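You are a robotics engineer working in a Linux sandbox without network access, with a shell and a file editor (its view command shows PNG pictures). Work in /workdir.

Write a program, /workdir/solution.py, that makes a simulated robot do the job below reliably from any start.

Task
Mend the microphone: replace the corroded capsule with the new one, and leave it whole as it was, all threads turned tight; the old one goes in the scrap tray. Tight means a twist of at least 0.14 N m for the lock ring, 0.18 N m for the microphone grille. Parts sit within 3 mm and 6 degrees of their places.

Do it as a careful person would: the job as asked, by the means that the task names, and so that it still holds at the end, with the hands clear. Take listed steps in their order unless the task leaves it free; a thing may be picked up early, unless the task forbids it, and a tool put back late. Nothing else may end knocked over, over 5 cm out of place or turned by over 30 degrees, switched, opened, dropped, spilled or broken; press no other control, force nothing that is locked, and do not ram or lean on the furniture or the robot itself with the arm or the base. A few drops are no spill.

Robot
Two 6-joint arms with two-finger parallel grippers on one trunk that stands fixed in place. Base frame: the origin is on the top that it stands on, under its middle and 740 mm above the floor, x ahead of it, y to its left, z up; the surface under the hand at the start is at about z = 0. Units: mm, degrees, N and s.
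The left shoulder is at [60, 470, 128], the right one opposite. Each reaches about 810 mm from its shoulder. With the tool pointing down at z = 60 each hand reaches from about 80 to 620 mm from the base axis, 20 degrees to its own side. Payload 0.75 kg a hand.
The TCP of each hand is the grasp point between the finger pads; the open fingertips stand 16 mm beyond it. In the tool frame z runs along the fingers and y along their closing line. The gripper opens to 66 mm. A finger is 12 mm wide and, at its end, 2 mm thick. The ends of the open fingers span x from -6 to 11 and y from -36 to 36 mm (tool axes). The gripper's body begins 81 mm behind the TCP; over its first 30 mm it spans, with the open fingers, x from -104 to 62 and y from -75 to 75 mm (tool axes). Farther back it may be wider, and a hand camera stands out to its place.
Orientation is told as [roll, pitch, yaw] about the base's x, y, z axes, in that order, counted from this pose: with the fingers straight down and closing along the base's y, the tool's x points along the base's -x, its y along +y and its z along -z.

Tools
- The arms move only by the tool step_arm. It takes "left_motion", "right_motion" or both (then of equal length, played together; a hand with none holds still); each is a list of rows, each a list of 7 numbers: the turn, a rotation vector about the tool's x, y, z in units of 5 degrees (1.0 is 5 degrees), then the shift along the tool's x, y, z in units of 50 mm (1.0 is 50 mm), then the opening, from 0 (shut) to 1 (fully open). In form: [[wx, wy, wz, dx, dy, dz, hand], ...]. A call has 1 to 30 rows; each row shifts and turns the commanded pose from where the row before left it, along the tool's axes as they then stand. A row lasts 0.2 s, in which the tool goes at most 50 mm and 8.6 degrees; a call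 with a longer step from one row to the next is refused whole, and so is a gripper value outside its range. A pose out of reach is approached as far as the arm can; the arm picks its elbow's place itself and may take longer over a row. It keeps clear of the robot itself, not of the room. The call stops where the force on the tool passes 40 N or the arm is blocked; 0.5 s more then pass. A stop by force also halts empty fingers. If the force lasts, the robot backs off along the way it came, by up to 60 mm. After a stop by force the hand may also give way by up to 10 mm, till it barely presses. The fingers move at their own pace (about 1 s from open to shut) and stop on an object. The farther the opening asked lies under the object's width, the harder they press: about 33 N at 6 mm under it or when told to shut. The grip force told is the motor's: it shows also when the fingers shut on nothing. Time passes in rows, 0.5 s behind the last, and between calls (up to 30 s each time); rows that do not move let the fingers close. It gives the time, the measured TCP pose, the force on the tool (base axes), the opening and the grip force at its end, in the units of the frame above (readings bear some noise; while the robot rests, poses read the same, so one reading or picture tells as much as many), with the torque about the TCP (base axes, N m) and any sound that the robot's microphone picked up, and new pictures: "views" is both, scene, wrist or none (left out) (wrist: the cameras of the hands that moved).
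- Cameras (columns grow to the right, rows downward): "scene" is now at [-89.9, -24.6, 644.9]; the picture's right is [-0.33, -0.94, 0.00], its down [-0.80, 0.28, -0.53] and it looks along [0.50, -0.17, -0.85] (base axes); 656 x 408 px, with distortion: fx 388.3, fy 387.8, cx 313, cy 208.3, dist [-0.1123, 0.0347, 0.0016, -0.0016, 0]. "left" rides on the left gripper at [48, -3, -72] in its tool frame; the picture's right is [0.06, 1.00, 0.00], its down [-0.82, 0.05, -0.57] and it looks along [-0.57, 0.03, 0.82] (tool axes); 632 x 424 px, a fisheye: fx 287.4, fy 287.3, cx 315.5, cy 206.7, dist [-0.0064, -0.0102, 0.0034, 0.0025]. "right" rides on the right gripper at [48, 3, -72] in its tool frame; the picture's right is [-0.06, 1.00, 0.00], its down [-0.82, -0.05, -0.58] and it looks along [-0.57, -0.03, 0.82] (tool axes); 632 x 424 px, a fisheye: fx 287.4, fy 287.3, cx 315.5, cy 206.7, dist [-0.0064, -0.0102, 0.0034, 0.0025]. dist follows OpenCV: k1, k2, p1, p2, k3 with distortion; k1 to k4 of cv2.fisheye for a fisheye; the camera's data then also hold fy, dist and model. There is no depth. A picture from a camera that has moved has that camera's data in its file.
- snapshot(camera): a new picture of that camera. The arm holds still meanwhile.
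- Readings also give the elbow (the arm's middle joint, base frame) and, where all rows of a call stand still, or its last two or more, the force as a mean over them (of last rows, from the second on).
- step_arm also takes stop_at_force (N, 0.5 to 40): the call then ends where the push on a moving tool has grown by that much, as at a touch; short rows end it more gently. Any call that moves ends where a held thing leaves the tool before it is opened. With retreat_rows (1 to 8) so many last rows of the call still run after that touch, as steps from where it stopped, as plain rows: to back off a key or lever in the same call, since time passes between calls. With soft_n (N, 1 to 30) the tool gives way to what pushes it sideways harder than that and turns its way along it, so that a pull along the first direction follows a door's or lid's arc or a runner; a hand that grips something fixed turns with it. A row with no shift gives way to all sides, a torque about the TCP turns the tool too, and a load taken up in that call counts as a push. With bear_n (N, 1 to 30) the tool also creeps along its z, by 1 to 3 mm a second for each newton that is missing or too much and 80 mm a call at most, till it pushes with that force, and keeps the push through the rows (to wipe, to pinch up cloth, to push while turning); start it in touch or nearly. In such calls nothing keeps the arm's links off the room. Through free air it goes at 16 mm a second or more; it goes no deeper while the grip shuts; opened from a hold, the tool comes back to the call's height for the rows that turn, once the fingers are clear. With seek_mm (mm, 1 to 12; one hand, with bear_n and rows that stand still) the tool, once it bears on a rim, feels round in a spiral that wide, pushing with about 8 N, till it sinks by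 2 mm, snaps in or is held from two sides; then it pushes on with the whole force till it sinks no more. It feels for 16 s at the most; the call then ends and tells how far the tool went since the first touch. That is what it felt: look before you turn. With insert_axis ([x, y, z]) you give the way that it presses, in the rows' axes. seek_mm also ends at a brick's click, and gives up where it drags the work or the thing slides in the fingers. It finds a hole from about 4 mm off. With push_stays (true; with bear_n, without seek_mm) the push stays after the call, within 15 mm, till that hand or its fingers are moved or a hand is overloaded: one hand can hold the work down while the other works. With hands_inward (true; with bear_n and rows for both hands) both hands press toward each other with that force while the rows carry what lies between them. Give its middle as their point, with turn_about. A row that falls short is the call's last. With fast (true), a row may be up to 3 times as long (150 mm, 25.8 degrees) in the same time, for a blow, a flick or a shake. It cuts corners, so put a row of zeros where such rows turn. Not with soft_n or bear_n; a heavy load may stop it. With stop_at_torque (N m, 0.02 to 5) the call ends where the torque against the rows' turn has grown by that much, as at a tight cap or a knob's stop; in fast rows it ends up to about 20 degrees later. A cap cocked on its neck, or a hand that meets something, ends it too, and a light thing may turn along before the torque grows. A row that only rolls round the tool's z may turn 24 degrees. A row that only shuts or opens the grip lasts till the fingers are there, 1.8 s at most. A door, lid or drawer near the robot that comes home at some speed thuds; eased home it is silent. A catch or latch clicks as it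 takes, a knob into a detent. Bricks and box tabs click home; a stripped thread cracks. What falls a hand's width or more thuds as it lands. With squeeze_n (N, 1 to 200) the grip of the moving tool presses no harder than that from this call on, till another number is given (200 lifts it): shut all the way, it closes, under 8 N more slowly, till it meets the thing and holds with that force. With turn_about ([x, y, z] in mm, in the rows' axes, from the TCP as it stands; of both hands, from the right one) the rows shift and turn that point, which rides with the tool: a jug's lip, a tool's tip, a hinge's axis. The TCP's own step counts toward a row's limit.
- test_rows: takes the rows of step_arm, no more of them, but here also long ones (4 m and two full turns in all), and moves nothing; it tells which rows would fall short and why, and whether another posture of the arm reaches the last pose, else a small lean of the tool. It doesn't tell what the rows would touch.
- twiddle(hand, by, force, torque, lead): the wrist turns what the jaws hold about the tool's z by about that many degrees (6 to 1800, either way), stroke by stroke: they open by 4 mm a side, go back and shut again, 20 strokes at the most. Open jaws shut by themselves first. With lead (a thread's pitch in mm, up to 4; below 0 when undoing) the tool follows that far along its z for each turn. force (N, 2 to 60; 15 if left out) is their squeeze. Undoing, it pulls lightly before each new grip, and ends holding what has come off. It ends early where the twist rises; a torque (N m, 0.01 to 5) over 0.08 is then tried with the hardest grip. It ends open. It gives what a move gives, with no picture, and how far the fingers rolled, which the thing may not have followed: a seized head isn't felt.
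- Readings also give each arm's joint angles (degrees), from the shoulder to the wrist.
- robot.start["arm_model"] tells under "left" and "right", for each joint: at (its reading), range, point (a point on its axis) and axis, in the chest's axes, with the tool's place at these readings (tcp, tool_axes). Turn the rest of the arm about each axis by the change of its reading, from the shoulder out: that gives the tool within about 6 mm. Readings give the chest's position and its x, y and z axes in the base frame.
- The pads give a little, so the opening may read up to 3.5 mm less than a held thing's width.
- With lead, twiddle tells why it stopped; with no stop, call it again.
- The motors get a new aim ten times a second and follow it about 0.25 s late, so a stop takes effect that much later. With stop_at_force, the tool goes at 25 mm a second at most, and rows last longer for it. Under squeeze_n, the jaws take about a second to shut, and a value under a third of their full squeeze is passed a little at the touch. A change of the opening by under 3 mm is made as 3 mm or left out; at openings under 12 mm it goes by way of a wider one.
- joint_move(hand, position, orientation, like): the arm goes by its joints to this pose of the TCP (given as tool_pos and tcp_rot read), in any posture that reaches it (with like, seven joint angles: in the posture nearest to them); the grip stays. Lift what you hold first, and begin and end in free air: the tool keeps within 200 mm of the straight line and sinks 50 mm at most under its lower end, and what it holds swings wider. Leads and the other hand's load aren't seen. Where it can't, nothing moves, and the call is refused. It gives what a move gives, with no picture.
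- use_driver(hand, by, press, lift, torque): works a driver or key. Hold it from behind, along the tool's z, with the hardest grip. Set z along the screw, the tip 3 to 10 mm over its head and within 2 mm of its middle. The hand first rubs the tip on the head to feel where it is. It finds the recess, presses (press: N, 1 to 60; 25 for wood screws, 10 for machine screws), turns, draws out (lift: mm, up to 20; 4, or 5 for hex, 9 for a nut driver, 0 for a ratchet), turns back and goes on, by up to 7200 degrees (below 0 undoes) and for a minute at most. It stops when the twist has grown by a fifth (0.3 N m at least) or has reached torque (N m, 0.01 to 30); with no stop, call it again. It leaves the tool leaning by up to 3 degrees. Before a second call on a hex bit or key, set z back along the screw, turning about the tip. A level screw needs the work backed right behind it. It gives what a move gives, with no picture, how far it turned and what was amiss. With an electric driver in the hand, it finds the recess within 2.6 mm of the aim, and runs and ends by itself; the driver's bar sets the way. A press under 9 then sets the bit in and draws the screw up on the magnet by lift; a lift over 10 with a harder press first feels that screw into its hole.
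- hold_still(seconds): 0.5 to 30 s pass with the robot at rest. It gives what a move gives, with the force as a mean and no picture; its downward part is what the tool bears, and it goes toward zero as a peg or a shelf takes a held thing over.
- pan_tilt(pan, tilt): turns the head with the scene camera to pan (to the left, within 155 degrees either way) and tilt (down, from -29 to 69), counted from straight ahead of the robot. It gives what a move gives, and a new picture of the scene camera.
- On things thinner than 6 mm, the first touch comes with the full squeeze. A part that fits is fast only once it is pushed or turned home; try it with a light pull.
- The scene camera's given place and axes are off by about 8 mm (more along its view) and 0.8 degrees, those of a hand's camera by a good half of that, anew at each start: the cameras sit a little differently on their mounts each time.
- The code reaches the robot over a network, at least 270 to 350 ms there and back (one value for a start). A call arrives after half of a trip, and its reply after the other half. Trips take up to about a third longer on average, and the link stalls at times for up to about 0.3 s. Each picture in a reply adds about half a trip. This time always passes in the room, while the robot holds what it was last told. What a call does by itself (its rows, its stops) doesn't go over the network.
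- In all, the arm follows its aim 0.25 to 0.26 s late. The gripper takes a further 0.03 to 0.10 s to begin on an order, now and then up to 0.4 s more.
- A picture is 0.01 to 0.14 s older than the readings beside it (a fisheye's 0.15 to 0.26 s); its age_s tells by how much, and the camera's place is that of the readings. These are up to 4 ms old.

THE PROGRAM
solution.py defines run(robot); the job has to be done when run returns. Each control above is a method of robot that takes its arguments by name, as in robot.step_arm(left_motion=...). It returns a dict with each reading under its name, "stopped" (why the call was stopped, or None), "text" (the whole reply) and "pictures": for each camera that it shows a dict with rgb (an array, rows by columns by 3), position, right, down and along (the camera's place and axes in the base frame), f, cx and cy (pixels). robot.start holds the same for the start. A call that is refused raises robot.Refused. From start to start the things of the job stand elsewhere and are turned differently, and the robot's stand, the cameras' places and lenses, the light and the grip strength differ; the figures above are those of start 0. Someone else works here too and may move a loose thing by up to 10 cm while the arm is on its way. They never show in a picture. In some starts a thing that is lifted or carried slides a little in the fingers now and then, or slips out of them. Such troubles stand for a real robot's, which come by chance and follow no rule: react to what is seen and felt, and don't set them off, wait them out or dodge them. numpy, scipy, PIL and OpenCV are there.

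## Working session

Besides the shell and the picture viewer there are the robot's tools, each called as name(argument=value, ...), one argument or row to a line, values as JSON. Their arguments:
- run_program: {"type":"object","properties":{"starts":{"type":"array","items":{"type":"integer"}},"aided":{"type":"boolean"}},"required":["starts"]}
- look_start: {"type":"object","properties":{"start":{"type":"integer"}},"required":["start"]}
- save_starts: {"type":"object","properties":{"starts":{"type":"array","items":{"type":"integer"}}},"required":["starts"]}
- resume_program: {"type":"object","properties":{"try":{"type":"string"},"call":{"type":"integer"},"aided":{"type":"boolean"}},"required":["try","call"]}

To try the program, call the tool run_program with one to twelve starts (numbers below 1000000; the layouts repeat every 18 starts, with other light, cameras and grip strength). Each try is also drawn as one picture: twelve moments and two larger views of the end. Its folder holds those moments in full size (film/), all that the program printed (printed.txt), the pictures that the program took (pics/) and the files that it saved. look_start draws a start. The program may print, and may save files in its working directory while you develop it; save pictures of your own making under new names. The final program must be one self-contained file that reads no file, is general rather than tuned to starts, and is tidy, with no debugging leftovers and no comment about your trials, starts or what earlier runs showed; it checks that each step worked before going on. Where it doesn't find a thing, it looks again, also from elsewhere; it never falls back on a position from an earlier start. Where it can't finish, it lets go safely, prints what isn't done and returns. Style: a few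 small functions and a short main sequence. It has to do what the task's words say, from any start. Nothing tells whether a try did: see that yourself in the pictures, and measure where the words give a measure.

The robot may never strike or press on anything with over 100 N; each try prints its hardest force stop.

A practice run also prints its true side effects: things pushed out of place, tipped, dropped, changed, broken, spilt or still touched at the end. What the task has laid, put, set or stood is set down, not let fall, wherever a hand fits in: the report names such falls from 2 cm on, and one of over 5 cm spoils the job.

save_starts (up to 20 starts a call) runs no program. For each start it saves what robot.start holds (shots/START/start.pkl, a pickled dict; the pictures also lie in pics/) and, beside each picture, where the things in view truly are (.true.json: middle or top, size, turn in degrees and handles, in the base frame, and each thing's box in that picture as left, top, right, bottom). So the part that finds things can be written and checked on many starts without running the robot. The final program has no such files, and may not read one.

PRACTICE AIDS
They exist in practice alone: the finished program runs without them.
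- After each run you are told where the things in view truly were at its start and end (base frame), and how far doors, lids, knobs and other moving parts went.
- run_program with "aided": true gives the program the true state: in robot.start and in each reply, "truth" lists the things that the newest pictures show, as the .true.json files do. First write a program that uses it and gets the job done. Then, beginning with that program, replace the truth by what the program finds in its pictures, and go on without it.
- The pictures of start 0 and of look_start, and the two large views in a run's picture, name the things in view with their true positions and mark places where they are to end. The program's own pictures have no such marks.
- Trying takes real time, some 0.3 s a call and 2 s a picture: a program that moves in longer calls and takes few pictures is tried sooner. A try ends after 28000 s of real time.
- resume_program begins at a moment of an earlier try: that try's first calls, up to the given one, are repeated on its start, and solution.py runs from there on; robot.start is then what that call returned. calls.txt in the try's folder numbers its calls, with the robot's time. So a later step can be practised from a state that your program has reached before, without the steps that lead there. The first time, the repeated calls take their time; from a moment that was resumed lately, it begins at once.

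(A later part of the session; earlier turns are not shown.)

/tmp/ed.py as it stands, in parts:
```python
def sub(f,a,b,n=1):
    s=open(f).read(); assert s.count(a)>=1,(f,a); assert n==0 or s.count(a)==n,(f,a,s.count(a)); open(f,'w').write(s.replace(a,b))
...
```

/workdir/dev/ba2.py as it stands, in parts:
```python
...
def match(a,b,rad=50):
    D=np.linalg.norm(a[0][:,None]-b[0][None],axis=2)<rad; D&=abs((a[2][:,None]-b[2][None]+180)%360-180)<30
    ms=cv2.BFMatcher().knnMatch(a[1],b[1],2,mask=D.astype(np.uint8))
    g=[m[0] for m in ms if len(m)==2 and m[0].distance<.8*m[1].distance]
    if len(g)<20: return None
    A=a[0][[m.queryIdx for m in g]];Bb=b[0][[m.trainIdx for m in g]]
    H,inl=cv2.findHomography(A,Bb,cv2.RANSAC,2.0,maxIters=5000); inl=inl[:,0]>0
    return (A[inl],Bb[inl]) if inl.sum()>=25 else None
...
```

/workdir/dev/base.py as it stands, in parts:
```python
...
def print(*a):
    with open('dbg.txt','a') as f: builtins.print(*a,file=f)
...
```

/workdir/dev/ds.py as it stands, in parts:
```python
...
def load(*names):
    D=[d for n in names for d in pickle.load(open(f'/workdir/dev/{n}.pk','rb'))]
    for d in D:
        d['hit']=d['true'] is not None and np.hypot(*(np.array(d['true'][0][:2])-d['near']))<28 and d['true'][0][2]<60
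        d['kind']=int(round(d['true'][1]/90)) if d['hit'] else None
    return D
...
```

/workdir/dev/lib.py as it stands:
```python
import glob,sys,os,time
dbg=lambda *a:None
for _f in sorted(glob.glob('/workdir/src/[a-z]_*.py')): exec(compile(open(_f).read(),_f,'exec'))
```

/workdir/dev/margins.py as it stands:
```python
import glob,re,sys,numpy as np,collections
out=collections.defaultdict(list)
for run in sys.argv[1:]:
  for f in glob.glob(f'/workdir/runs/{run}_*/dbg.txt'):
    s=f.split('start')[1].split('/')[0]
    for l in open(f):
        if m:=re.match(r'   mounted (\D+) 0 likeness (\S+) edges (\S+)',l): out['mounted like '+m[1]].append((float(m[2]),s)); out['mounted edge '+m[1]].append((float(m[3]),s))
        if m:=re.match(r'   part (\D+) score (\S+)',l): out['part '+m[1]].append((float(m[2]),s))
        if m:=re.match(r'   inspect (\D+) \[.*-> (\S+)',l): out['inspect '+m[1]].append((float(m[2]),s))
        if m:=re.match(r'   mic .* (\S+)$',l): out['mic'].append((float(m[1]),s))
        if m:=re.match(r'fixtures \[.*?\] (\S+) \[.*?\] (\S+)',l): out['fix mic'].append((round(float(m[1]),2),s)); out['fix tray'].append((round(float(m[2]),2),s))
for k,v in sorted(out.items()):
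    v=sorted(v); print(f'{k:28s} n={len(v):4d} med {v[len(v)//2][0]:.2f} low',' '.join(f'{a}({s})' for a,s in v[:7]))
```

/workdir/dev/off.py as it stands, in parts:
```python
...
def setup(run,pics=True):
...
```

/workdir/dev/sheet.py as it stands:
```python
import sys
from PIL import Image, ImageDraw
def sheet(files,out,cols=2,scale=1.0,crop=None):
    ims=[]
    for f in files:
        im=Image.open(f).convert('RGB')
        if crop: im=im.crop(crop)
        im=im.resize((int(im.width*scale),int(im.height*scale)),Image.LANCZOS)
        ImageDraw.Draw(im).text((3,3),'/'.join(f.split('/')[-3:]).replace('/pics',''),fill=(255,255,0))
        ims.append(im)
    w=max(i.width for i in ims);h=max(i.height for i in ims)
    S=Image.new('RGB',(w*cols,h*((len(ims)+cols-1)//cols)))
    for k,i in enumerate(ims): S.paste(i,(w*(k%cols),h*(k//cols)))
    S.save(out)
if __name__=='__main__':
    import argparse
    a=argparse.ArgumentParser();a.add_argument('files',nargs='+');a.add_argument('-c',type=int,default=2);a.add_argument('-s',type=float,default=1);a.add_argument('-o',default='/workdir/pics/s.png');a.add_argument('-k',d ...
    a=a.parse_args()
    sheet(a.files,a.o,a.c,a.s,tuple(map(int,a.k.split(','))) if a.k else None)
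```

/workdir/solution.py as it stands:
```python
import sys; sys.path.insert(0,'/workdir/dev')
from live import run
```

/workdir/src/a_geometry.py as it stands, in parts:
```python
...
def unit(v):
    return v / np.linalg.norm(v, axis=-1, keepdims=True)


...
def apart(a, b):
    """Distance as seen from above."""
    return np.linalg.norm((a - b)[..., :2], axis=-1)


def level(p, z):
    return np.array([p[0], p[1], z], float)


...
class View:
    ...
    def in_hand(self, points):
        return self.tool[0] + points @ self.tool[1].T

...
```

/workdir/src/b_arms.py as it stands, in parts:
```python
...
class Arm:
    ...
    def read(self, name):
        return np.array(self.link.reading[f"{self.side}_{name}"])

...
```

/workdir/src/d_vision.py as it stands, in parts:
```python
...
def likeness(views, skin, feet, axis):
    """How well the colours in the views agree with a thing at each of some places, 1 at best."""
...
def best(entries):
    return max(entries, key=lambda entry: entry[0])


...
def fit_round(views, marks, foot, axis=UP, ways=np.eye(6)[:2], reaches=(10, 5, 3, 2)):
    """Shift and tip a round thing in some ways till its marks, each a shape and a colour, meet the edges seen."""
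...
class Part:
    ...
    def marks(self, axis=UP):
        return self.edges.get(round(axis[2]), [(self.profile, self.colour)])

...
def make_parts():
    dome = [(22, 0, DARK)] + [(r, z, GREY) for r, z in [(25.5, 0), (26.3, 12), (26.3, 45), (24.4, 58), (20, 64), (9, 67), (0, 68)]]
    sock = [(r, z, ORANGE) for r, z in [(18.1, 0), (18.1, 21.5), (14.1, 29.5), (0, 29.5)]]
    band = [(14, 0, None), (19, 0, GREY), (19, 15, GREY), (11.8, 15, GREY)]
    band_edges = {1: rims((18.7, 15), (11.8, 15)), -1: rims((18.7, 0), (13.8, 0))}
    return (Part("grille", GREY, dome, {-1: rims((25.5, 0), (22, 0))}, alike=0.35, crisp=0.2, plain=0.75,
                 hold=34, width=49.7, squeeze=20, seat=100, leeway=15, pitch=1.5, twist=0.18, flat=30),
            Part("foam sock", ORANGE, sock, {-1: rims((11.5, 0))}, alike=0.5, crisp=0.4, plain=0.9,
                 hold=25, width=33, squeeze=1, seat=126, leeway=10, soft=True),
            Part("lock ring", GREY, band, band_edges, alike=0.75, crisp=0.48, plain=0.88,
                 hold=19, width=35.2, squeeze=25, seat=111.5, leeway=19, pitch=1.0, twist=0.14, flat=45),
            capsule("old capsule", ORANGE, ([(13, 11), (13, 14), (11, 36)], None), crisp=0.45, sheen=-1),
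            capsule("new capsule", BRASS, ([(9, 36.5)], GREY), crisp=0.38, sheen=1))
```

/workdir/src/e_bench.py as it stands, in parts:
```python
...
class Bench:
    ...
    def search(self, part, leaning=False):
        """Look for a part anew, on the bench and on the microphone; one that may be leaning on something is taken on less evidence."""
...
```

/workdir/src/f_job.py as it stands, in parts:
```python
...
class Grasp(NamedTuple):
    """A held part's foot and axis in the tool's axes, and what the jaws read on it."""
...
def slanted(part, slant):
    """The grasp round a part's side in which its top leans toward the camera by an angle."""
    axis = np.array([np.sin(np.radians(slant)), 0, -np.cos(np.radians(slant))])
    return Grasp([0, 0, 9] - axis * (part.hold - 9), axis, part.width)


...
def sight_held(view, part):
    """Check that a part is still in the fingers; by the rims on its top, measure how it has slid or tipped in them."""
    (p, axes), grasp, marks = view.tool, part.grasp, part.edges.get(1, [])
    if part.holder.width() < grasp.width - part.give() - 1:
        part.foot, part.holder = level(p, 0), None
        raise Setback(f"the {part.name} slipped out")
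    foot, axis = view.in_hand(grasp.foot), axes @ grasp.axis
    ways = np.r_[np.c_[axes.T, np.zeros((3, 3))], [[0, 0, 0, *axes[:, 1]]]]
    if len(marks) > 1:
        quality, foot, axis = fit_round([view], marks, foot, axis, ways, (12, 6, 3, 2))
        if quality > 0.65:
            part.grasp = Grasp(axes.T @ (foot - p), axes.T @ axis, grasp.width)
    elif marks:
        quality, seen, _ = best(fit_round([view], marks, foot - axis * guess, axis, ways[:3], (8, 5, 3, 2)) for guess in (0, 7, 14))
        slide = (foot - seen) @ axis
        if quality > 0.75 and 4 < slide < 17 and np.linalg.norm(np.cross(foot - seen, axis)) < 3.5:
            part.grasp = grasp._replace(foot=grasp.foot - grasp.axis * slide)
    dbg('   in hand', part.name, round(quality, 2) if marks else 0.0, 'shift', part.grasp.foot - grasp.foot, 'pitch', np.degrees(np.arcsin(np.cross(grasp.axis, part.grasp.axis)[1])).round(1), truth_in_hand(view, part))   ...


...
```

```bash
cd /workdir; cat dev/off.py; cat /tmp/ed.py; ls dev; sed -n 118,127p runs/063_start4017/dbg.txt | cut -c1-200; ls runs/063_start4017/pics | sed -n 1,200p | tr '\n' ' ' | sed 's/\.json//g' | cut -c1-200; cat src/a_geometry.py
```

```text
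import sys,os; sys.path.insert(0,'/workdir/dev')
from lib import *; from harness import *
def setup(run,pics=True):
    log=read_log('/workdir/runs/'+run)
    class Rb: start=fat(log[0][2])
    link=Link(Rb); arms=[Arm(link,s) for s in ('left','right')]; views=[]
    for i,(name,k,r) in enumerate(log[1:],1):
        if 'left_tool_pos' in r: link.reading=r
        for a in arms:
            if a.side in r['pictures'] and (pics is True or len(views)<18 or i in pics):
                v=a.view(fat(r)); v.n=i; v.truth=r.get('truth'); v.file=r['pictures'][a.side]['file']; views.append(v)
    for a in arms: a.wood=wood_tint([v for v in views[:18] if v.arm is a])
    key='/workdir/dev/cache_%s.pk'%abs(int(Rb.start['pictures']['left']['rgb'].sum()))
    if not os.path.exists(key):
        calibrate(arms,views[:18]); pickle.dump([(a.offsets,a.mount) for a in arms],open(key,'wb'))
    for a,(o,m) in zip(arms,pickle.load(open(key,'rb'))):
        a.offsets,a.mount=o,m
    for v in views: v.arm.place_camera(v)
    return log,arms,views
PAL=np.array([(200,170,110),(60,140,70),(150,150,170),(255,230,0),(255,110,0),(220,0,0),(0,0,0),(0,0,255)],np.uint8)
def paint(v,items,scale=2,col=(0,255,0)):
    im=cv2.resize(v.rgb,None,fx=scale,fy=scale,interpolation=cv2.INTER_CUBIC)
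    for shape,foot,axis in items:
        for u in outline(v,shape,foot,frame_of(axis))[1][::2]: cv2.circle(im,tuple(np.round(((u+.5)*scale-.5)*16).astype(int)),12,col,-1,cv2.LINE_AA,4)
    return im
def save(ims,cols,name='s'):
    ims=list(ims)+[np.zeros_like(ims[0])]*(-len(ims)%cols)
    Image.fromarray(np.vstack([np.hstack(ims[k:k+cols]) for k in range(0,len(ims),cols)])).save(f'/workdir/pics/{name}.png')
def sub(f,a,b,n=1):
    s=open(f).read(); assert s.count(a)>=1,(f,a); assert n==0 or s.count(a)==n,(f,a,s.count(a)); open(f,'w').write(s.replace(a,b))
def between(f,a,b,new):
    s=open(f).read(); i=s.index(a); j=s.index(b,i+1); open(f,'w').write(s[:i]+new+s[j:])
G,A,C,V,B,J=['/workdir/src/'+x for x in ('a_geometry.py','b_arms.py','c_calibration.py','d_vision.py','e_bench.py','f_job.py')]
__pycache__
ba.py
ba2.py
base.py
build.py
cache_101664859.pk
cache_117511296.pk
cache_117511467.pk
cache_49501060.pk
cache_58929627.pk
cache_59384593.pk
cache_67174688.pk
cache_67904399.pk
cache_68121910.pk
cache_70187081.pk
cache_71439047.pk
cache_72434438.pk
cache_72481058.pk
cache_72627012.pk
cache_72963211.pk
cache_72980737.pk
cache_72980843.pk
cache_73309017.pk
cache_73346601.pk
cache_73346611.pk
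cache_73401125.pk
cache_73427084.pk
cache_74537642.pk
cache_74678044.pk
cache_74975116.pk
cache_75103644.pk
cache_76239794.pk
cache_76486689.pk
cache_77010920.pk
cache_77139900.pk
cache_77344456.pk
cache_77406535.pk
cache_77683170.pk
cache_77683179.pk
cache_77792528.pk
cache_78366825.pk
cache_78373513.pk
cache_78425126.pk
cache_78803740.pk
cache_79275313.pk
cache_81234641.pk
cache_81720320.pk
cache_81764695.pk
cache_82559183.pk
cache_82654052.pk
cache_82843041.pk
cache_82844120.pk
cache_83093518.pk
cache_83093535.pk
cache_83093743.pk
cache_83141237.pk
cache_83206213.pk
cache_83590793.pk
cache_84038898.pk
cache_84201626.pk
cache_84424592.pk
cache_84738816.pk
cache_85632576.pk
cache_86476238.pk
cache_86986686.pk
cache_87289371.pk
cache_87317444.pk
cache_87512855.pk
cache_88233028.pk
cache_88307936.pk
cache_89987502.pk
cache_89988498.pk
cache_90419366.pk
cache_90941331.pk
cache_90995433.pk
cache_92393825.pk
cache_93437805.pk
cache_93687839.pk
cache_95116191.pk
cache_96104074.pk
cache_96291198.pk
cache_96291310.pk
cache_96517018.pk
cache_96670553.pk
cache_97361787.pk
cache_97590047.pk
cache_97590599.pk
cache_n061_start4001.pk
calls.py
cmd.py
core.py
cover.py
d34.pk
dataset.py
drift.py
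dropx.py
ds.py
ev1.py
ev2.py
ev3.py
ex.py
fake.py
foamx.py
fx.py
geo.py
harness.py
hooks.py
hookstat.py
hookx.py
inhand.py
inspset.py
joints.py
kin.py
lib.py
live.py
m1.py
m2.py
margins.py
nolog.py
off.py
offpics.py
oldlib.py
oldset.py
rad.py
rad2.py
sb.py
sheet.py
sheet2.py
slide.py
slide2.py
slide3.py
slidex.py
stub.sh
stuck.py
sumup.py
t1.py
t10.py
t11.py
t12.py
t13.py
t2.py
t3.py
t4.py
t5.py
t6.py
t7.py
t8.py
t9.py
u1.py
u2.py
u3.py
u4.py
undox.py
x15.py
CARRY lock ring left 0 [236.03 291.35   8.5 ] [0. 0. 1.] -> [151.49  36.63 114.7 ] [0. 0. 1.]
      [258] 297_left M[151,38,60]-67 N[151,38,127]140 F[233,209,24]-46 R[237,291,16]-27 G[288,96,34]13 O[181,-137,22]-77
   part lock ring score 2.01 flipped 1.31 [235.89 291.48   8.5 ] [0. 0. 1.] moved [-0.14  0.14]
[262] closed on lock ring t=467 l p=[235.6 291.7  26.2] tw=-5 F=[ 1.6 -0.9  5.3] Tz=0.0 w=34.6 g=24.8  
      [265] 305_left M[151,38,60]-67 N[151,38,127]140 F[233,209,24]-46 R[152,39,182]-57/3 G[288,96,34]13 O[181,-137,22]-77
   in hand lock ring 0.37 shift [0. 0. 0.] pitch 0.0 ('true-tcp', array([  0.6 ,   1.95, -19.46]), 3)
   mic [151.62  36.43] moved [ 0.13 -0.19] 0.76
[275] entry t=483 l p=[152.   37.1 169.7] tw=-2 F=[ 0.6 -4.9  1.4] Tz=-0.01 w=34.8 g=24.9  
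[281] lowered 8.0 t=490 l p=[151.   36.7 140.4] tw=-2 F=[-1.7  3.  15.5] Tz=0.02 w=35.0 g=25.1  
[285] entry t=494 l p=[151.1  38.4 170.7] tw=-2 F=[ 0.5 -2.7 -0.2] Tz=-0.01 w=34.8 g=24.9  
000_left 000_left.png 000_right 000_right.png 000_scene 000_scene.png 002_left 002_left.png 002_right 002_right.png 005_left 005_left.png 005_right 005_right.png 008_left 008_left.png 008_right 008_ri
from contextlib import suppress
from dataclasses import dataclass
from itertools import product
from typing import NamedTuple

import cv2
import numpy as np
from scipy.optimize import least_squares
from scipy.spatial import cKDTree
from scipy.spatial.transform import Rotation

UP = np.array([0.0, 0.0, 1.0])
JOINTS = [0, 1, 3, 4, 5, 6]
FINGERTIPS = np.array([[8.7, -32.6, 15.8], [8.7, 33.4, 15.8]])
SAFE, HOVER, MARGIN = 205.0, 66.0, 6.0
LIGHT, MEDIUM = 6, 10
PLAY = np.array([0.08, 0.55, 0.42, 0.12, 0.2, 0.1])


# ---------------------------------------------------------------- geometry

def turn(vector):
    return Rotation.from_rotvec(vector, degrees=True).as_matrix()


def turn_of(matrix):
    return Rotation.from_matrix(matrix).as_rotvec(degrees=True)


def unit(v):
    return v / np.linalg.norm(v, axis=-1, keepdims=True)


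def wrapped(angle):
    return (angle + 180) % 360 - 180


def apart(a, b):
    """Distance as seen from above."""
    return np.linalg.norm((a - b)[..., :2], axis=-1)


def level(p, z):
    return np.array([p[0], p[1], z], float)


def pointing(yaw, lean=0.0, sway=0.0):
    """Tool axes: fingers down, camera facing yaw, then leant ahead and swayed sideways."""
    return turn(UP * yaw) @ np.diag([-1.0, 1.0, -1.0]) @ turn([0, -lean, 0]) @ turn([sway, 0, 0])


def blur(image, sigma):
    return cv2.GaussianBlur(image, (0, 0), sigma)


class View:
    """A picture with its lens and the camera's place."""

    def __init__(self, picture):
        self.lens = picture
        self.rgb = np.asarray(picture["rgb"])
        self.smooth = blur(self.rgb.astype(np.float32), 0.8)
        self.place = np.array(picture["position"], float)
        self.axes = Rotation.from_matrix(np.array([picture[k] for k in ("right", "down", "along")]).T).as_matrix()
        self.focal = np.array([picture["f"], picture.get("fy", picture["f"])])
        self.centre = np.array([picture["cx"], picture["cy"]])
        self.dist = np.array(picture.get("dist", np.zeros(5)), float)
        self.fisheye = picture.get("model") == "fisheye"

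    def pixels(self, points):
        """Where points of the base frame show; far outside the picture if they don't."""
        x, y, z = np.moveaxis((points - self.place) @ self.axes, -1, 0)
        k, r = self.dist, np.hypot(x, y) + 1e-9
        t = np.arctan2(r, z)
        if self.fisheye:
            s = t * np.polyval([*k[3::-1], 1], t * t) / r
            uv = np.stack([x * s, y * s], -1)
        else:
            x, y = x / np.maximum(z, 1), y / np.maximum(z, 1)
            q = x * x + y * y
            s = np.polyval([k[4], k[1], k[0], 1], q)
            uv = np.stack([x * s + 2 * k[2] * x * y + k[3] * (q + 2 * x * x),
                           y * s + 2 * k[3] * x * y + k[2] * (q + 2 * y * y)], -1)
        return np.where((t < 1.08)[..., None], uv * self.focal + self.centre, -1e3)

    def rays(self, pixels):
        d = (np.atleast_2d(pixels) - self.centre) / self.focal
        if self.fisheye:
            r = t = np.linalg.norm(d, axis=1) + 1e-9
            for _ in range(6):
                t = r / np.polyval([*self.dist[3::-1], 1], t * t)
            local = np.c_[d * (np.sin(t) / r)[:, None], np.cos(t)]
        else:
            d = cv2.undistortPoints(d[:, None], np.eye(3), self.dist)[:, 0]
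            local = unit(np.c_[d, np.ones(len(d))])
        return local @ self.axes.T

    def on_level(self, pixels, z):
        rays = self.rays(pixels)
        return self.place + rays * ((z - self.place[2]) / rays[:, 2])[:, None]

    def in_hand(self, points):
        return self.tool[0] + points @ self.tool[1].T

    def sample(self, image, points):
        uv = self.pixels(points).astype(np.float32)
        return cv2.remap(image, uv[..., 0], uv[..., 1], cv2.INTER_LINEAR)


def level_grid(x0, x1, y0, y1, z, step=1.0):
    x, y = np.meshgrid(np.arange(x0, x1, step), np.arange(y0, y1, step), indexing="ij")
    return np.dstack([x, y, np.full(x.shape, float(z))])
```

```bash
cd /workdir; python dev/sheet.py runs/063_start4017/pics/305_left.png runs/063_start4017/pics/297_left.png -c 2 -s 1.5 -k 100,80,530,424; cat dev/inhand.py | head -40; cat dev/slidex.py
```

```text
import glob,re,collections,numpy as np,sys
D=collections.defaultdict(list)
for f in sorted(glob.glob('/workdir/runs/03[5-9]_*/dbg.txt')+glob.glob('/workdir/runs/0[4-9][0-9]_*/dbg.txt')):
    cur=None
    for l in open(f):
        if l.startswith('CARRY'):
            m=re.match(r'CARRY (grille|foam sock|lock ring|old capsule|new capsule) (\w+) (\S+).*-> \[\s*(\S+)\s+(\S+)\s+(\S+)\s*\]',l)
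            cur=m and dict(part=m[1],slant=m[3],mic=float(m[6])>90)
        elif cur and 'in hand' in l and 'true-tcp' in l and cur['mic']:
            m=re.search(r'(\d\.\d+) shift \[(.*?)\] pitch (\S+) .*array\(\[(.*?)\]\), (\d+)',l)
            if m: D[cur['part']].append((f.split('/')[3],cur['slant'],float(m[1]),[float(x) for x in m[2].split()],float(m[3]),float(m[4].split(',')[2]),int(m[5])))
            cur=None
for k,v in D.items():
    q=np.array([r[2] for r in v]); n=np.array([np.linalg.norm(r[3]) for r in v]); p=np.abs([r[4] for r in v])
    print(k,len(v),'q',np.percentile(q,[2,10,50]).round(2),'shift',np.percentile(n,[50,90,98]).round(1),'pitch',np.percentile(p,[50,90,98]).round(1))
    for r,a,b,c in zip(v,q,n,p):
        if a<np.percentile(q,4) or b>np.percentile(n,92) or c>np.percentile(p,95): print('    ',r)
import sys; sys.path.insert(0,'/workdir/dev')
import live
from live import *
_gt=live.grip_true
def install():
    done=[]
    def grip_true(arm,part):
        if part.name=='new capsule' and not done:
            rng=np.random.default_rng(int(arm.link.robot.start['pictures']['left']['rgb'].sum())); d=rng.uniform(7,13); done.append(1)
            p,axes=arm.pose(); arm.settle(p+UP*d,axes,0.8,8); part.foot=part.foot+UP*d; dbg('INJECT slide',d)
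        _gt(arm,part)
    live.grip_true=grip_true
    return live.run
```

View /workdir/pics/s.png

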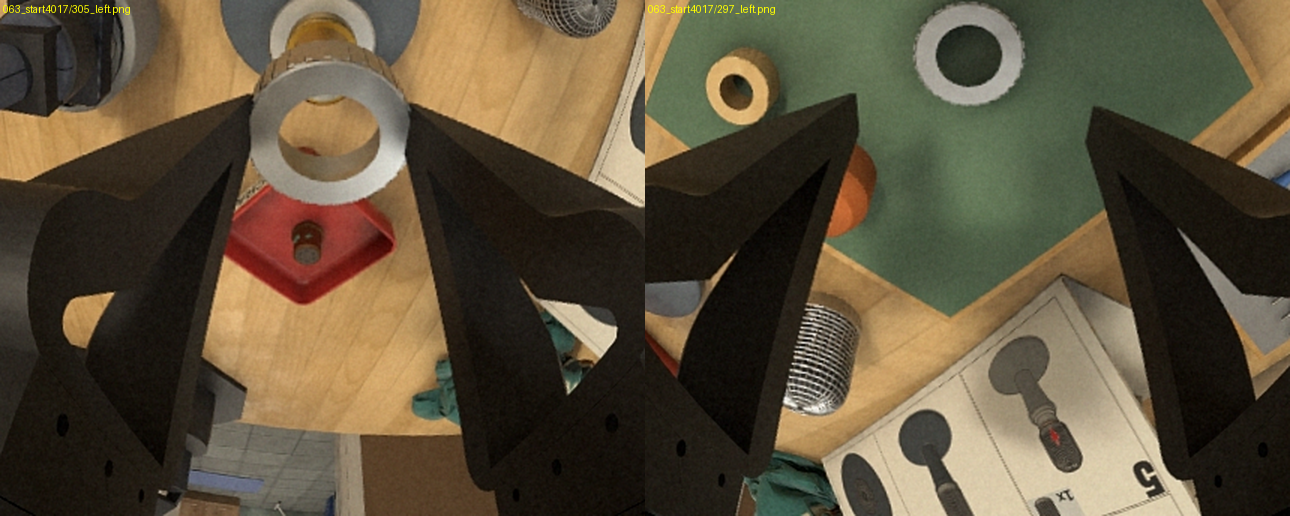

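```bash
cd /workdir; cat > dev/ringheld.py <<'E'
import sys,re,glob; sys.path.insert(0,'/workdir/dev')
from off import *
runs=sorted(glob.glob('/workdir/runs/05[6-9]_*/dbg.txt')+glob.glob('/workdir/runs/06*_*/dbg.txt')+glob.glob('/workdir/runs/05[0-4]_*/dbg.txt'))
ring=make_parts()[2]
for f in runs:
    L=open(f).read().split('\n'); want={}
    for i,l in enumerate(L):
        if 'in hand lock ring' in l and 'true-tcp' in l:
            m=re.match(r'\s*\[(\d+)\] (\d+)_(\w+)',L[i-1]); t=re.search(r'array\(\[(.*?)\]\), (\d+)',l)
            c=[x for x in L[:i] if x.startswith('CARRY')][-1]
            if m and t and c.split()[4]=='0': want[int(m[1])]=([float(x) for x in t[1].split(',')],int(t[2]))
    if not want: continue
    try: log,arms,views=setup(f.split('/')[3],set(want))
    except Exception as e: print(f,e); continue
    for v in views[18:]:
        g=slanted(ring,0); p,axes=v.tool; foot,axis=v.in_hand(g.foot),axes@g.axis
        ways=np.r_[np.c_[axes.T,np.zeros((3,3))],[[0,0,0,*axes[:,1]]]]
        R=[fit_round([v],ring.edges[1],foot-axis*k,axis,ways,(12,6,3,2)) for k in (0,7,14)]
        s=lambda r:f'{r[0]:.2f} dz {(axes.T@(r[1]-foot))[2]:5.1f} dx {(axes.T@(r[1]-foot))[0]:4.1f} tip {np.degrees(np.arccos(r[2]@axis)):3.0f}'
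        b=best(R)
        if b is not R[0] and abs(b[0]-R[0][0])>0.05 or b[0]<0.7 or abs(want[v.n][0][2]+10.5)>2.5 or abs((axes.T@(b[1]-foot))[2])>2.5: print(f.split('/')[3],v.n,want[v.n],'|',s(R[0]),'|',s(b),flush=True)
        else: print('.',end='',flush=True)
E
timeout 550 python dev/ringheld.py 2>&1 | tail -50
```

```text
050_start2010 154 ([1.65, -1.6, -8.11], 0) | 0.65 dz  -2.5 dx -0.5 tip   3 | 0.65 dz  -2.5 dx -0.5 tip   3
050_start2010 258 ([0.1, 0.29, -7.84], 1) | 0.67 dz  -2.0 dx  0.5 tip   2 | 0.67 dz  -2.0 dx  0.5 tip   2
....050_start2013 148 ([-0.14, 0.17, -8.4], 0) | 0.88 dz  -2.5 dx -0.7 tip   1 | 0.88 dz  -2.5 dx -0.7 tip   1
.050_start2014 154 ([2.08, -2.49, -9.63], 0) | 0.58 dz  -0.3 dx -1.2 tip   4 | 0.58 dz  -0.3 dx -1.2 tip   4
.......054_start2000 172 ([0.78, 1.39, -12.57], 2) | 0.65 dz   0.6 dx -1.3 tip   1 | 0.65 dz   0.6 dx -1.3 tip   1
054_start2000 374 ([0.94, 0.52, -9.83], 0) | 0.68 dz  -0.8 dx -2.3 tip   3 | 0.68 dz  -0.8 dx -2.3 tip   3
..........054_start2006 167 ([-5.09, 0.09, -7.59], 1) | 0.90 dz  -2.2 dx -1.9 tip   1 | 0.90 dz  -2.2 dx -1.9 tip   1
..056_start3000 166 ([0.56, -1.62, -14.77], 1) | 0.89 dz   4.3 dx -0.8 tip   1 | 0.89 dz   4.3 dx -0.8 tip   1
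056_start3000 279 ([0.36, -0.48, -12.15], 0) | 0.66 dz   2.6 dx -0.1 tip   3 | 0.66 dz   2.6 dx -0.1 tip   3
............059_start3012 154 ([2.54, 1.02, -5.34], 0) | 0.84 dz  -5.9 dx -0.9 tip   1 | 0.84 dz  -5.9 dx -0.9 tip   1
...059_start3014 150 ([-5.2, -0.44, -6.9], 1) | 0.90 dz  -3.1 dx -0.5 tip   1 | 0.90 dz  -3.1 dx -0.5 tip   1
.....059_start3017 145 ([-1.24, 2.27, -11.04], 0) | 0.68 dz   0.1 dx -0.4 tip   3 | 0.68 dz   0.1 dx -0.4 tip   3
059_start3017 226 ([-1.96, 3.74, -11.12], 1) | 0.65 dz   0.2 dx  0.5 tip   2 | 0.65 dz   0.1 dx  0.5 tip   3
......059_start3021 158 ([-0.29, -0.19, -13.63], 0) | 0.87 dz   2.9 dx -1.5 tip   1 | 0.87 dz   2.9 dx -1.5 tip   1
.059_start3022 157 ([0.57, -0.77, -8.72], 1) | 0.82 dz  -2.9 dx -0.7 tip   0 | 0.82 dz  -2.9 dx -0.7 tip   0
059_start3022 249 ([-1.44, -1.14, -13.92], 1) | 0.84 dz   3.2 dx  0.0 tip   0 | 0.84 dz   3.2 dx  0.0 tip   0
......060_start3016 166 ([-7.83, 0.42, -17.06], 1) | 0.86 dz   6.7 dx  0.6 tip   0 | 0.86 dz   6.7 dx  0.6 tip   0
060_start3016 251 ([-6.34, -2.14, -8.07], 1) | 0.37 dz   8.5 dx -8.0 tip  27 | 0.37 dz   8.3 dx -8.3 tip  29
...063_start4001 256 ([4.82, -1.37, -13.24], 0) | 0.87 dz   2.4 dx  0.6 tip   0 | 0.87 dz   2.4 dx  0.6 tip   0
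...........063_start4017 265 ([0.6, 1.95, -19.46], 3) | 0.67 dz   9.1 dx -1.0 tip   1 | 0.76 dz   9.3 dx -1.0 tip   1
063_start4017 334 ([-1.05, 7.78, -19.12], 52) | 0.30 dz  12.3 dx -5.7 tip   5 | 0.30 dz  10.0 dx -0.2 tip  10
063_start4017 341 ([-2.79, 4.72, -19.2], 53) | 0.21 dz  12.1 dx -9.1 tip   4 | 0.39 dz   5.1 dx 14.5 tip  25
...
```

```bash
cd /workdir; cat > dev/ringon.py <<'E'
import sys,re,glob; sys.path.insert(0,'/workdir/dev')
from off import *
runs=sorted(glob.glob('/workdir/runs/05[6-9]_*/dbg.txt')+glob.glob('/workdir/runs/06*_*/dbg.txt')+glob.glob('/workdir/runs/05[0-4]_*/dbg.txt'))
ring=make_parts()[2]; out=[]
for f in runs:
    L=open(f).read().split('\n'); want={}
    for i,l in enumerate(L):
        m=re.match(r'\s+mounted (lock ring|old capsule|new capsule) 0 ',l)
        if m:
            a=re.match(r'\s*\[(\d+)\] (\d+)_(\w+)',L[i-2]); b=re.match(r'\s+mic \[\s*(\S+)\s+(\S+)\s*\]',L[i-1])
            if a and b:
                r=re.search(r'R\[(.*?)\]',L[i-2]); on=bool(r) and 112<float(r[1].split(',')[2])<125
                want[int(a[1])]=(m[1],on,np.array([float(b[1]),float(b[2]),0]))
    if not want: continue
    try: log,arms,views=setup(f.split('/')[3],set(want))
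    except Exception as e: print(f,e); continue
    for v in views[18:]:
        name,on,mic=want[v.n]; mic=fit_round([v],FOOT,mic,reaches=(12,6,3,2))[1]; f0=level(mic,ring.seat)
        ways=np.c_[[unit(np.cross(UP,f0-v.place)),UP],np.zeros((2,3))]
        for rise in (0,8,16):
            q,foot,_=fit_round([v],ring.marks(),f0+UP*rise,ways=ways,reaches=(6,3,2)); s=likeness([v],ring.skin,foot[None],UP)[0]
            out.append((f.split('/')[3],v.n,name,on,rise,s,q,apart(foot,mic),foot[2]-ring.seat))
pickle.dump(out,open('/workdir/dev/ringon.pk','wb'))
E
timeout 570 python dev/ringon.py 2>&1 | tail; python - <<'E'
import pickle,numpy as np
o=pickle.load(open('/workdir/dev/ringon.pk','rb'))
on=[r for r in o if r[3] and r[4]==0]; off=[r for r in o if not r[3] and r[7]<3 and r[8]>-5.5]
print(len(on),len(off))
f=lambda r:(r[0],r[1],r[2][:3],r[4],*np.round(r[5:],2).tolist())
print('on low like'); [print(' ',f(r)) for r in sorted(on,key=lambda r:r[5])[:6]]
print('on low edge'); [print(' ',f(r)) for r in sorted(on,key=lambda r:r[6])[:4]]
print('off hi like'); [print(' ',f(r)) for r in sorted(off,key=lambda r:-r[5])[:6]]
print('off hi edge'); [print(' ',f(r)) for r in sorted(off,key=lambda r:-r[6])[:8]]
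E
```

```text
98 235
on low like
  ('063_start4001', 104, 'loc', 0, 0.73, 0.72, 0.46, 0.97)
  ('063_start4001', 128, 'loc', 0, 0.75, 0.7, 0.26, 1.19)
  ('063_start4001', 129, 'loc', 0, 0.76, 0.69, 0.24, 1.08)
  ('060_start3014', 125, 'loc', 0, 0.84, 0.62, 0.72, 1.33)
  ('054_start2001', 516, 'loc', 0, 0.85, 0.66, 0.14, 0.51)
  ('063_start4013', 112, 'loc', 0, 0.86, 0.65, 0.62, 2.29)
on low edge
  ('056_start3004', 296, 'loc', 0, 0.97, 0.58, 0.7, 0.48)
  ('063_start4014', 353, 'loc', 0, 0.94, 0.6, 0.04, 0.27)
  ('059_start3021', 323, 'loc', 0, 0.93, 0.6, 0.38, 1.02)
  ('063_start4012', 311, 'loc', 0, 0.94, 0.61, 0.63, -0.07)
off hi like
  ('056_start3004', 223, 'new', 0, 0.83, 0.37, 0.33, -3.96)
  ('050_start2017', 212, 'new', 0, 0.82, 0.44, 1.84, -5.5)
  ('063_start4015', 224, 'new', 8, 0.8, 0.46, 1.43, -4.86)
  ('050_start2017', 212, 'new', 8, 0.8, 0.47, 1.63, -4.37)
  ('059_start3013', 205, 'new', 8, 0.8, 0.44, 1.24, -4.13)
  ('056_start3004', 223, 'new', 8, 0.8, 0.37, 0.33, -3.87)
off hi edge
  ('054_start2005', 257, 'new', 8, 0.79, 0.5, 0.98, -5.07)
  ('054_start2001', 412, 'new', 8, 0.69, 0.48, 1.34, -1.82)
  ('059_start3017', 215, 'new', 8, 0.77, 0.48, 1.3, -5.27)
  ('050_start2017', 212, 'new', 8, 0.8, 0.47, 1.63, -4.37)
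  ('050_start2011', 244, 'new', 8, 0.77, 0.46, 0.28, -5.07)
  ('059_start3015', 600, 'new', 8, 0.77, 0.46, 1.97, -5.47)
  ('063_start4015', 224, 'new', 8, 0.8, 0.46, 1.43, -4.86)
  ('050_start2012', 207, 'new', 8, 0.77, 0.45, 1.3, -3.31)
```

```bash
cd /workdir; sed -e "s/make_parts()\[2\]/make_parts()[0]/; s/(lock ring|old capsule|new capsule)/(grille|foam sock)/; s/R\\\\\[/G\\\\[/; s/112<float(r\[1\].split(',')\[2\])<125/128<float(r[1].split(',')[2])<142/; s/ringon.pk/grilleon.pk/" dev/ringon.py > dev/grilleon.py; grep -n "r=re" dev/grilleon.py; timeout 570 python dev/grilleon.py 2>&1 | tail; python - <<'E'
import pickle,numpy as np
o=pickle.load(open('/workdir/dev/grilleon.pk','rb'))
on=[r for r in o if r[3] and r[4]==0]; off=[r for r in o if not r[3]]
print(len(on),len(off))
f=lambda r:(r[0],r[1],r[2][:3],r[4],*np.round(r[5:],2).tolist())
print('on low like'); [print(' ',f(r)) for r in sorted(on,key=lambda r:r[5])[:5]]
print('on low edge'); [print(' ',f(r)) for r in sorted(on,key=lambda r:r[6])[:5]]
print('on apart/z', np.percentile([r[7] for r in on],[50,95,100]).round(1), np.percentile([r[8] for r in on],[0,5,50,95,100]).round(1))
print('off hi like'); [print(' ',f(r)) for r in sorted(off,key=lambda r:-r[5])[:4]]
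print('off hi edge'); [print(' ',f(r)) for r in sorted(off,key=lambda r:-r[6])[:4]]
E
```

```text
12:                r=re.search(r'G\[(.*?)\]',L[i-2]); on=bool(r) and 128<float(r[1].split(',')[2])<142
105 774
on low like
  ('054_start2003', 642, 'gri', 0, 0.35, 0.54, 0.2, 2.15)
  ('050_start2011', 493, 'gri', 0, 0.36, 0.52, 0.21, 0.88)
  ('054_start2001', 770, 'gri', 0, 0.37, 0.49, 0.19, 1.55)
  ('063_start4001', 448, 'gri', 0, 0.38, 0.37, 0.08, 1.69)
  ('059_start3014', 21, 'gri', 0, 0.41, 0.53, 0.49, 1.33)
on low edge
  ('053_start2010', 21, 'gri', 0, 0.7, 0.28, 0.61, -0.16)
  ('063_start4012', 487, 'gri', 0, 0.69, 0.29, 0.88, -1.25)
  ('051_start2016', 21, 'gri', 0, 0.49, 0.34, 0.05, 0.54)
  ('063_start4017', 21, 'gri', 0, 0.61, 0.34, 0.72, -0.39)
  ('063_start4017', 539, 'gri', 0, 0.45, 0.35, 0.12, 0.85)
on apart/z [0.3 0.9 1.1] [-1.7 -0.4  0.9  2.4  4.6]
off hi like
  ('053_start2010', 242, 'foa', 8, 0.47, 0.02, 0.65, -24.07)
  ('053_start2010', 242, 'foa', 0, 0.42, 0.02, 0.0, -18.98)
  ('053_start2010', 397, 'foa', 0, 0.42, 0.02, 1.22, -12.88)
  ('056_start3009', 359, 'foa', 0, 0.41, 0.03, 0.66, -8.86)
off hi edge
  ('052_start2016', 466, 'foa', 0, -0.02, 0.22, 0.15, -8.03)
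  ('052_start2016', 477, 'foa', 0, -0.0, 0.22, 0.08, -7.99)
  ('052_start2016', 545, 'foa', 0, -0.04, 0.22, 0.03, -7.62)
  ('052_start2016', 556, 'foa', 0, -0.06, 0.22, 0.16, -7.98)
```

```bash
cd /workdir; python - <<'E'
import pickle,numpy as np
o=pickle.load(open('/workdir/dev/grilleon.pk','rb'))
off=[r for r in o if not r[3]]
f=lambda r:(r[0],r[1],r[2][:3],r[4],*np.round(r[5:],2).tolist())
print([f(r) for r in sorted([r for r in off if r[5]>0.15],key=lambda r:-r[6])[:4]])
print([f(r) for r in sorted([r for r in off if r[6]>0.12],key=lambda r:-r[5])[:4]])
E
python dev/margins.py 050 051 052 053 054 056 059 060 063 2>&1 | cut -c1-190
```

```text
[('050_start2010', 365, 'foa', 0, 0.16, 0.03, 2.18, -8.46), ('050_start2012', 317, 'foa', 16, 0.16, 0.03, 0.98, 3.23), ('050_start2017', 80, 'foa', 0, 0.17, 0.03, 0.13, -11.3), ('050_start2017', 323, 'foa', 16, 0.25, 0.03, 3.78, 8.13)]
[('052_start2016', 477, 'foa', 0, -0.0, 0.22, 0.08, -7.99), ('052_start2016', 466, 'foa', 0, -0.02, 0.22, 0.15, -8.03), ('052_start2016', 534, 'foa', 0, -0.02, 0.19, 0.0, -6.33), ('052_start2016', 545, 'foa', 8, -0.02, 0.16, 0.05, -5.02)]
fix mic                      n= 127 med 0.88 low 0.7(2000) 0.7(2000) 0.72(3014) 0.72(4018) 0.73(3014) 0.74(2016) 0.74(3014)
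fix tray                     n= 127 med 0.83 low 0.54(2007) 0.55(3015) 0.56(2007) 0.56(3015) 0.56(3015) 0.57(3015) 0.62(4018)
inspect foam sock            n=  18 med 1.68 low -0.0(2007) 1.25(2010) 1.25(2010) 1.36(2010) 1.39(2017) 1.47(2007) 1.6(2016)
inspect grille               n=  23 med 0.99 low -0.13(3016) -0.11(4015) -0.08(2003) -0.07(2003) -0.07(4012) -0.05(2001) -0.02(2003)
inspect lock ring            n=  12 med 1.66 low -0.16(3014) 0.04(2003) 0.11(2000) 0.63(4014) 0.69(4001) 1.59(2000) 1.66(3014)
inspect new capsule          n=  72 med 1.19 low -0.21(3015) -0.19(3015) -0.17(2004) 0.16(2001) 0.84(2013) 0.89(2001) 0.89(3009)
inspect old capsule          n=  62 med 1.26 low -0.07(3014) -0.05(2000) -0.05(3014) -0.01(3014) 0.07(3014) 0.11(3016) 0.13(2004)
mic                          n=1549 med 0.72 low 0.4(2014) 0.4(2014) 0.41(2014) 0.42(2012) 0.42(2012) 0.42(2014) 0.42(2014)
mounted edge foam sock       n= 210 med 0.91 low 0.0(2010) 0.0(2010) 0.0(2016) 0.0(2016) 0.0(2016) 0.0(2016) 0.0(2017)
mounted edge grille          n=  97 med 0.48 low 0.28(4012) 0.34(4017) 0.35(4017) 0.36(2010) 0.37(4001) 0.37(4015) 0.38(2001)
mounted edge lock ring       n=  92 med 0.66 low 0.58(3004) 0.6(3021) 0.6(4014) 0.61(3014) 0.61(4012) 0.62(2004) 0.62(2010)
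mounted edge new capsule     n=  44 med 1.00 low 0.45(2004) 0.5(3012) 0.52(2016) 0.55(4014) 0.63(3006) 0.74(4018) 0.84(2002)
mounted edge old capsule     n=  49 med 0.74 low 0.4(3016) 0.42(3016) 0.45(3012) 0.48(2017) 0.48(3016) 0.54(3014) 0.62(2013)
mounted like foam sock       n= 210 med 0.82 low -0.29(2010) -0.29(2016) -0.29(2017) -0.29(3009) -0.27(2010) -0.27(2016) -0.26(2016)
mounted like grille          n=  97 med 0.58 low 0.36(2011) 0.37(2001) 0.37(2003) 0.38(4001) 0.41(3012) 0.41(3014) 0.43(2011)
mounted like lock ring       n=  92 med 0.94 low 0.73(4001) 0.75(4001) 0.76(4001) 0.84(3014) 0.85(2001) 0.86(3014) 0.86(4013)
mounted like new capsule     n=  44 med 0.32 low 0.21(3018) 0.22(2000) 0.22(2003) 0.24(3016) 0.25(3016) 0.26(3022) 0.27(2015)
mounted like old capsule     n=  49 med 0.30 low 0.1(3014) 0.1(3014) 0.13(3014) 0.14(2001) 0.15(3014) 0.18(2004) 0.18(3014)
part foam sock               n= 138 med 1.82 low 1.19(2017) 1.34(2017) 1.35(2017) 1.44(2010) 1.46(2010) 1.54(2016) 1.55(2007)
part grille                  n= 114 med 1.10 low -0.25(4012) -0.25(4015) -0.24(3016) -0.21(2003) 0.5(2003) 0.55(2001) 0.67(2001)
part lock ring               n=  95 med 1.91 low -0.22(2003) 1.33(4017) 1.72(3014) 1.73(3014) 1.74(3016) 1.77(2017) 1.8(2003)
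part new capsule             n=  91 med 1.40 low -0.25(2001) -0.25(2013) -0.21(3015) 0.13(3015) 0.47(4018) 0.53(3012) 0.57(4017)
part old capsule             n=  53 med 1.18 low 0.48(2004) 0.64(2005) 0.66(2005) 0.79(2000) 0.82(3004) 0.84(2004) 0.89(2004)
```

```bash
cd /workdir; python - <<'E'
exec(open('/tmp/ed.py').read())
sub(V,'alike=0.35, crisp=0.2, plain=0.75','alike=0.15, crisp=0.15, plain=0.75')
sub(V,'alike=0.75, crisp=0.48, plain=0.88','alike=0.6, crisp=0.5, plain=0.88')
sub(J,'''        quality, foot, axis = fit_round([view], marks, foot, axis, ways, (12, 6, 3, 2))
        if quality > 0.65:
            part.grasp = Grasp(axes.T @ (foot - p), axes.T @ axis, grasp.width)
    elif marks:
        quality, seen, _ = best(fit_round([view], marks, foot - axis * guess, axis, ways[:3], (8, 5, 3, 2)) for guess in (0, 7, 14))
''','''        quality, seen, facing = best(fit_round([view], marks, guess, axis, ways, (12, 6, 3, 2)) for guess in guesses)
        if quality > 0.55:
            part.grasp = Grasp(axes.T @ (seen - p), axes.T @ facing, grasp.width)
    elif marks:
        quality, seen, _ = best(fit_round([view], marks, guess, axis, ways[:3], (8, 5, 3, 2)) for guess in guesses)
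''')
sub(J,'''    ways = np.r_[np.c_[axes.T, np.zeros((3, 3))], [[0, 0, 0, *axes[:, 1]]]]
''','''    guesses = [foot - axis * slide for slide in (0, 7, 14)]
    ways = np.r_[np.c_[axes.T, np.zeros((3, 3))], [[0, 0, 0, *axes[:, 1]]]]
''')
E
grep -n -i "SETBACK\|inspect\|CARRY\|rest \|blob\|in hand" runs/063_start4014/dbg.txt | grep -v "\] setback" | cut -c1-180 | head -40
```

```text
3:CARRY grille right 0 [272.  -4. 100.] [0. 0. 1.] -> [148. -84.   0.] [0. 0. 1.]
28:   in hand grille 0.0 shift [0. 0. 0.] pitch 0.0 ('true-tcp', array([ 3.03,  0.03, -1.75]), 1)
33:CARRY foam sock right 0 [270.98  -5.48 126.  ] [0. 0. 1.] -> [  96. -168.    0.] [0. 0. 1.]
39:   in hand foam sock 0.0 shift [0. 0. 0.] pitch 0.0 ('true-tcp', array([  2.83,   0.13, -10.79]), 0)
44:CARRY lock ring right 0 [271.14  -4.61 111.5 ] [0. 0. 1.] -> [ 300. -300.    0.] [0. 0. 1.]
68:SETBACK a move was stopped: stopped in row 2 (right hand): the held thing left the tool; the commanded pose is now the measured one
73:   blob [408.  -8.   0.] 0.16104233
77:   rest lock ring 0.63 0.22 0.57 0.46 0.43 0.50
78:   inspect lock ring [408.  -8.   0.] -> 0.63 [416.3   14.25   1.97] [0. 0. 1.]
82:CARRY lock ring right 0 [270.86  -4.75 111.5 ] [0. 0. 1.] -> [ 300. -308.    0.] [0. 0. 1.]
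93:   in hand lock ring 0.88 shift [0.41 0.1  1.79] pitch -0.1 ('true-tcp', array([  1.5 ,  -1.67, -12.88]), 0)
98:CARRY old capsule right 0 [271.08  -5.43 109.  ] [0. 0. 1.] -> [ 228. -196.    4.] [0. 0. 1.]
104:   in hand old capsule 0.65 shift [0. 0. 0.] pitch 0.0 ('true-tcp', array([  2.6 ,   0.08, -18.92]), 0)
113:   rest new capsule 1.25 0.55 0.21 0.18 0.17 0.18
114:   inspect new capsule [ 88. 116.   0.] -> 1.25 [ 87.04 112.2    0.62] [0. 0. 1.]
115:CARRY new capsule left -15 [ 87.04 112.2    0.62] [0. 0. 1.] -> [270.74  -4.71 109.  ] [0. 0. 1.]
120:   in hand new capsule 0.57 shift [0. 0. 0.] pitch 0.0 ('true-tcp', array([  5.27,  -3.24, -17.13]), 0)
127:CARRY lock ring right 0 [ 299.13 -307.68    0.  ] [0. 0. 1.] -> [271.58  -6.37 114.7 ] [0. 0. 1.]
133:   in hand lock ring 0.87 shift [-0.07  0.24  0.52] pitch 0.1 ('true-tcp', array([  3.6 ,  -1.15, -12.38]), 1)
164:CARRY foam sock right 0 [  95.96 -168.77    0.  ] [0. 0. 1.] -> [271.47  -5.26 126.  ] [0. 0. 1.]
169:   in hand foam sock 0.0 shift [0. 0. 0.] pitch 0.0 ('true-tcp', array([  3.19,  -3.26, -12.11]), 0)
176:CARRY grille right 0 [148.19 -81.85   0.  ] [0. 0. 1.] -> [271.81  -5.26 104.8 ] [0. 0. 1.]
182:   in hand grille 0.0 shift [0. 0. 0.] pitch 0.0 ('true-tcp', array([ 3.81, -0.92, -4.18]), 2)
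218:   rest old capsule 1.48 0.57 0.36 0.36 0.33 0.30
219:   inspect old capsule [ 227.14 -196.59    4.  ] -> 1.48 [ 227.38 -196.4     2.55] [0. 0. 1.]
```

```bash
cd /workdir; cat dev/build.py; python dev/build.py; wc -l solution.py; python -m pyflakes solution.py 2>&1 | head; grep -n "dbg\|truth\|show(" solution.py | head; python -c "import solution"
```

```text
import glob,re,sys
head=open('/workdir/src/head.txt').read()
parts=[''.join(l for l in open(f) if not l.rstrip().endswith('# dbg')).strip('\n') for f in sorted(glob.glob('/workdir/src/[a-z]_*.py'))]
s=head+'\n\n\n'.join(parts)+'\n'
assert 'dbg' not in s and 'show(' not in s and 'truth' not in s
out=sys.argv[1] if len(sys.argv)>1 else '/workdir/solution.py'
compile(s,out,'exec'); open(out,'w').write(s); print(out,len(s.split('\n')),'lines')
/workdir/solution.py 1394 lines
1393 solution.py
python3.13: No module named pyflakes
```

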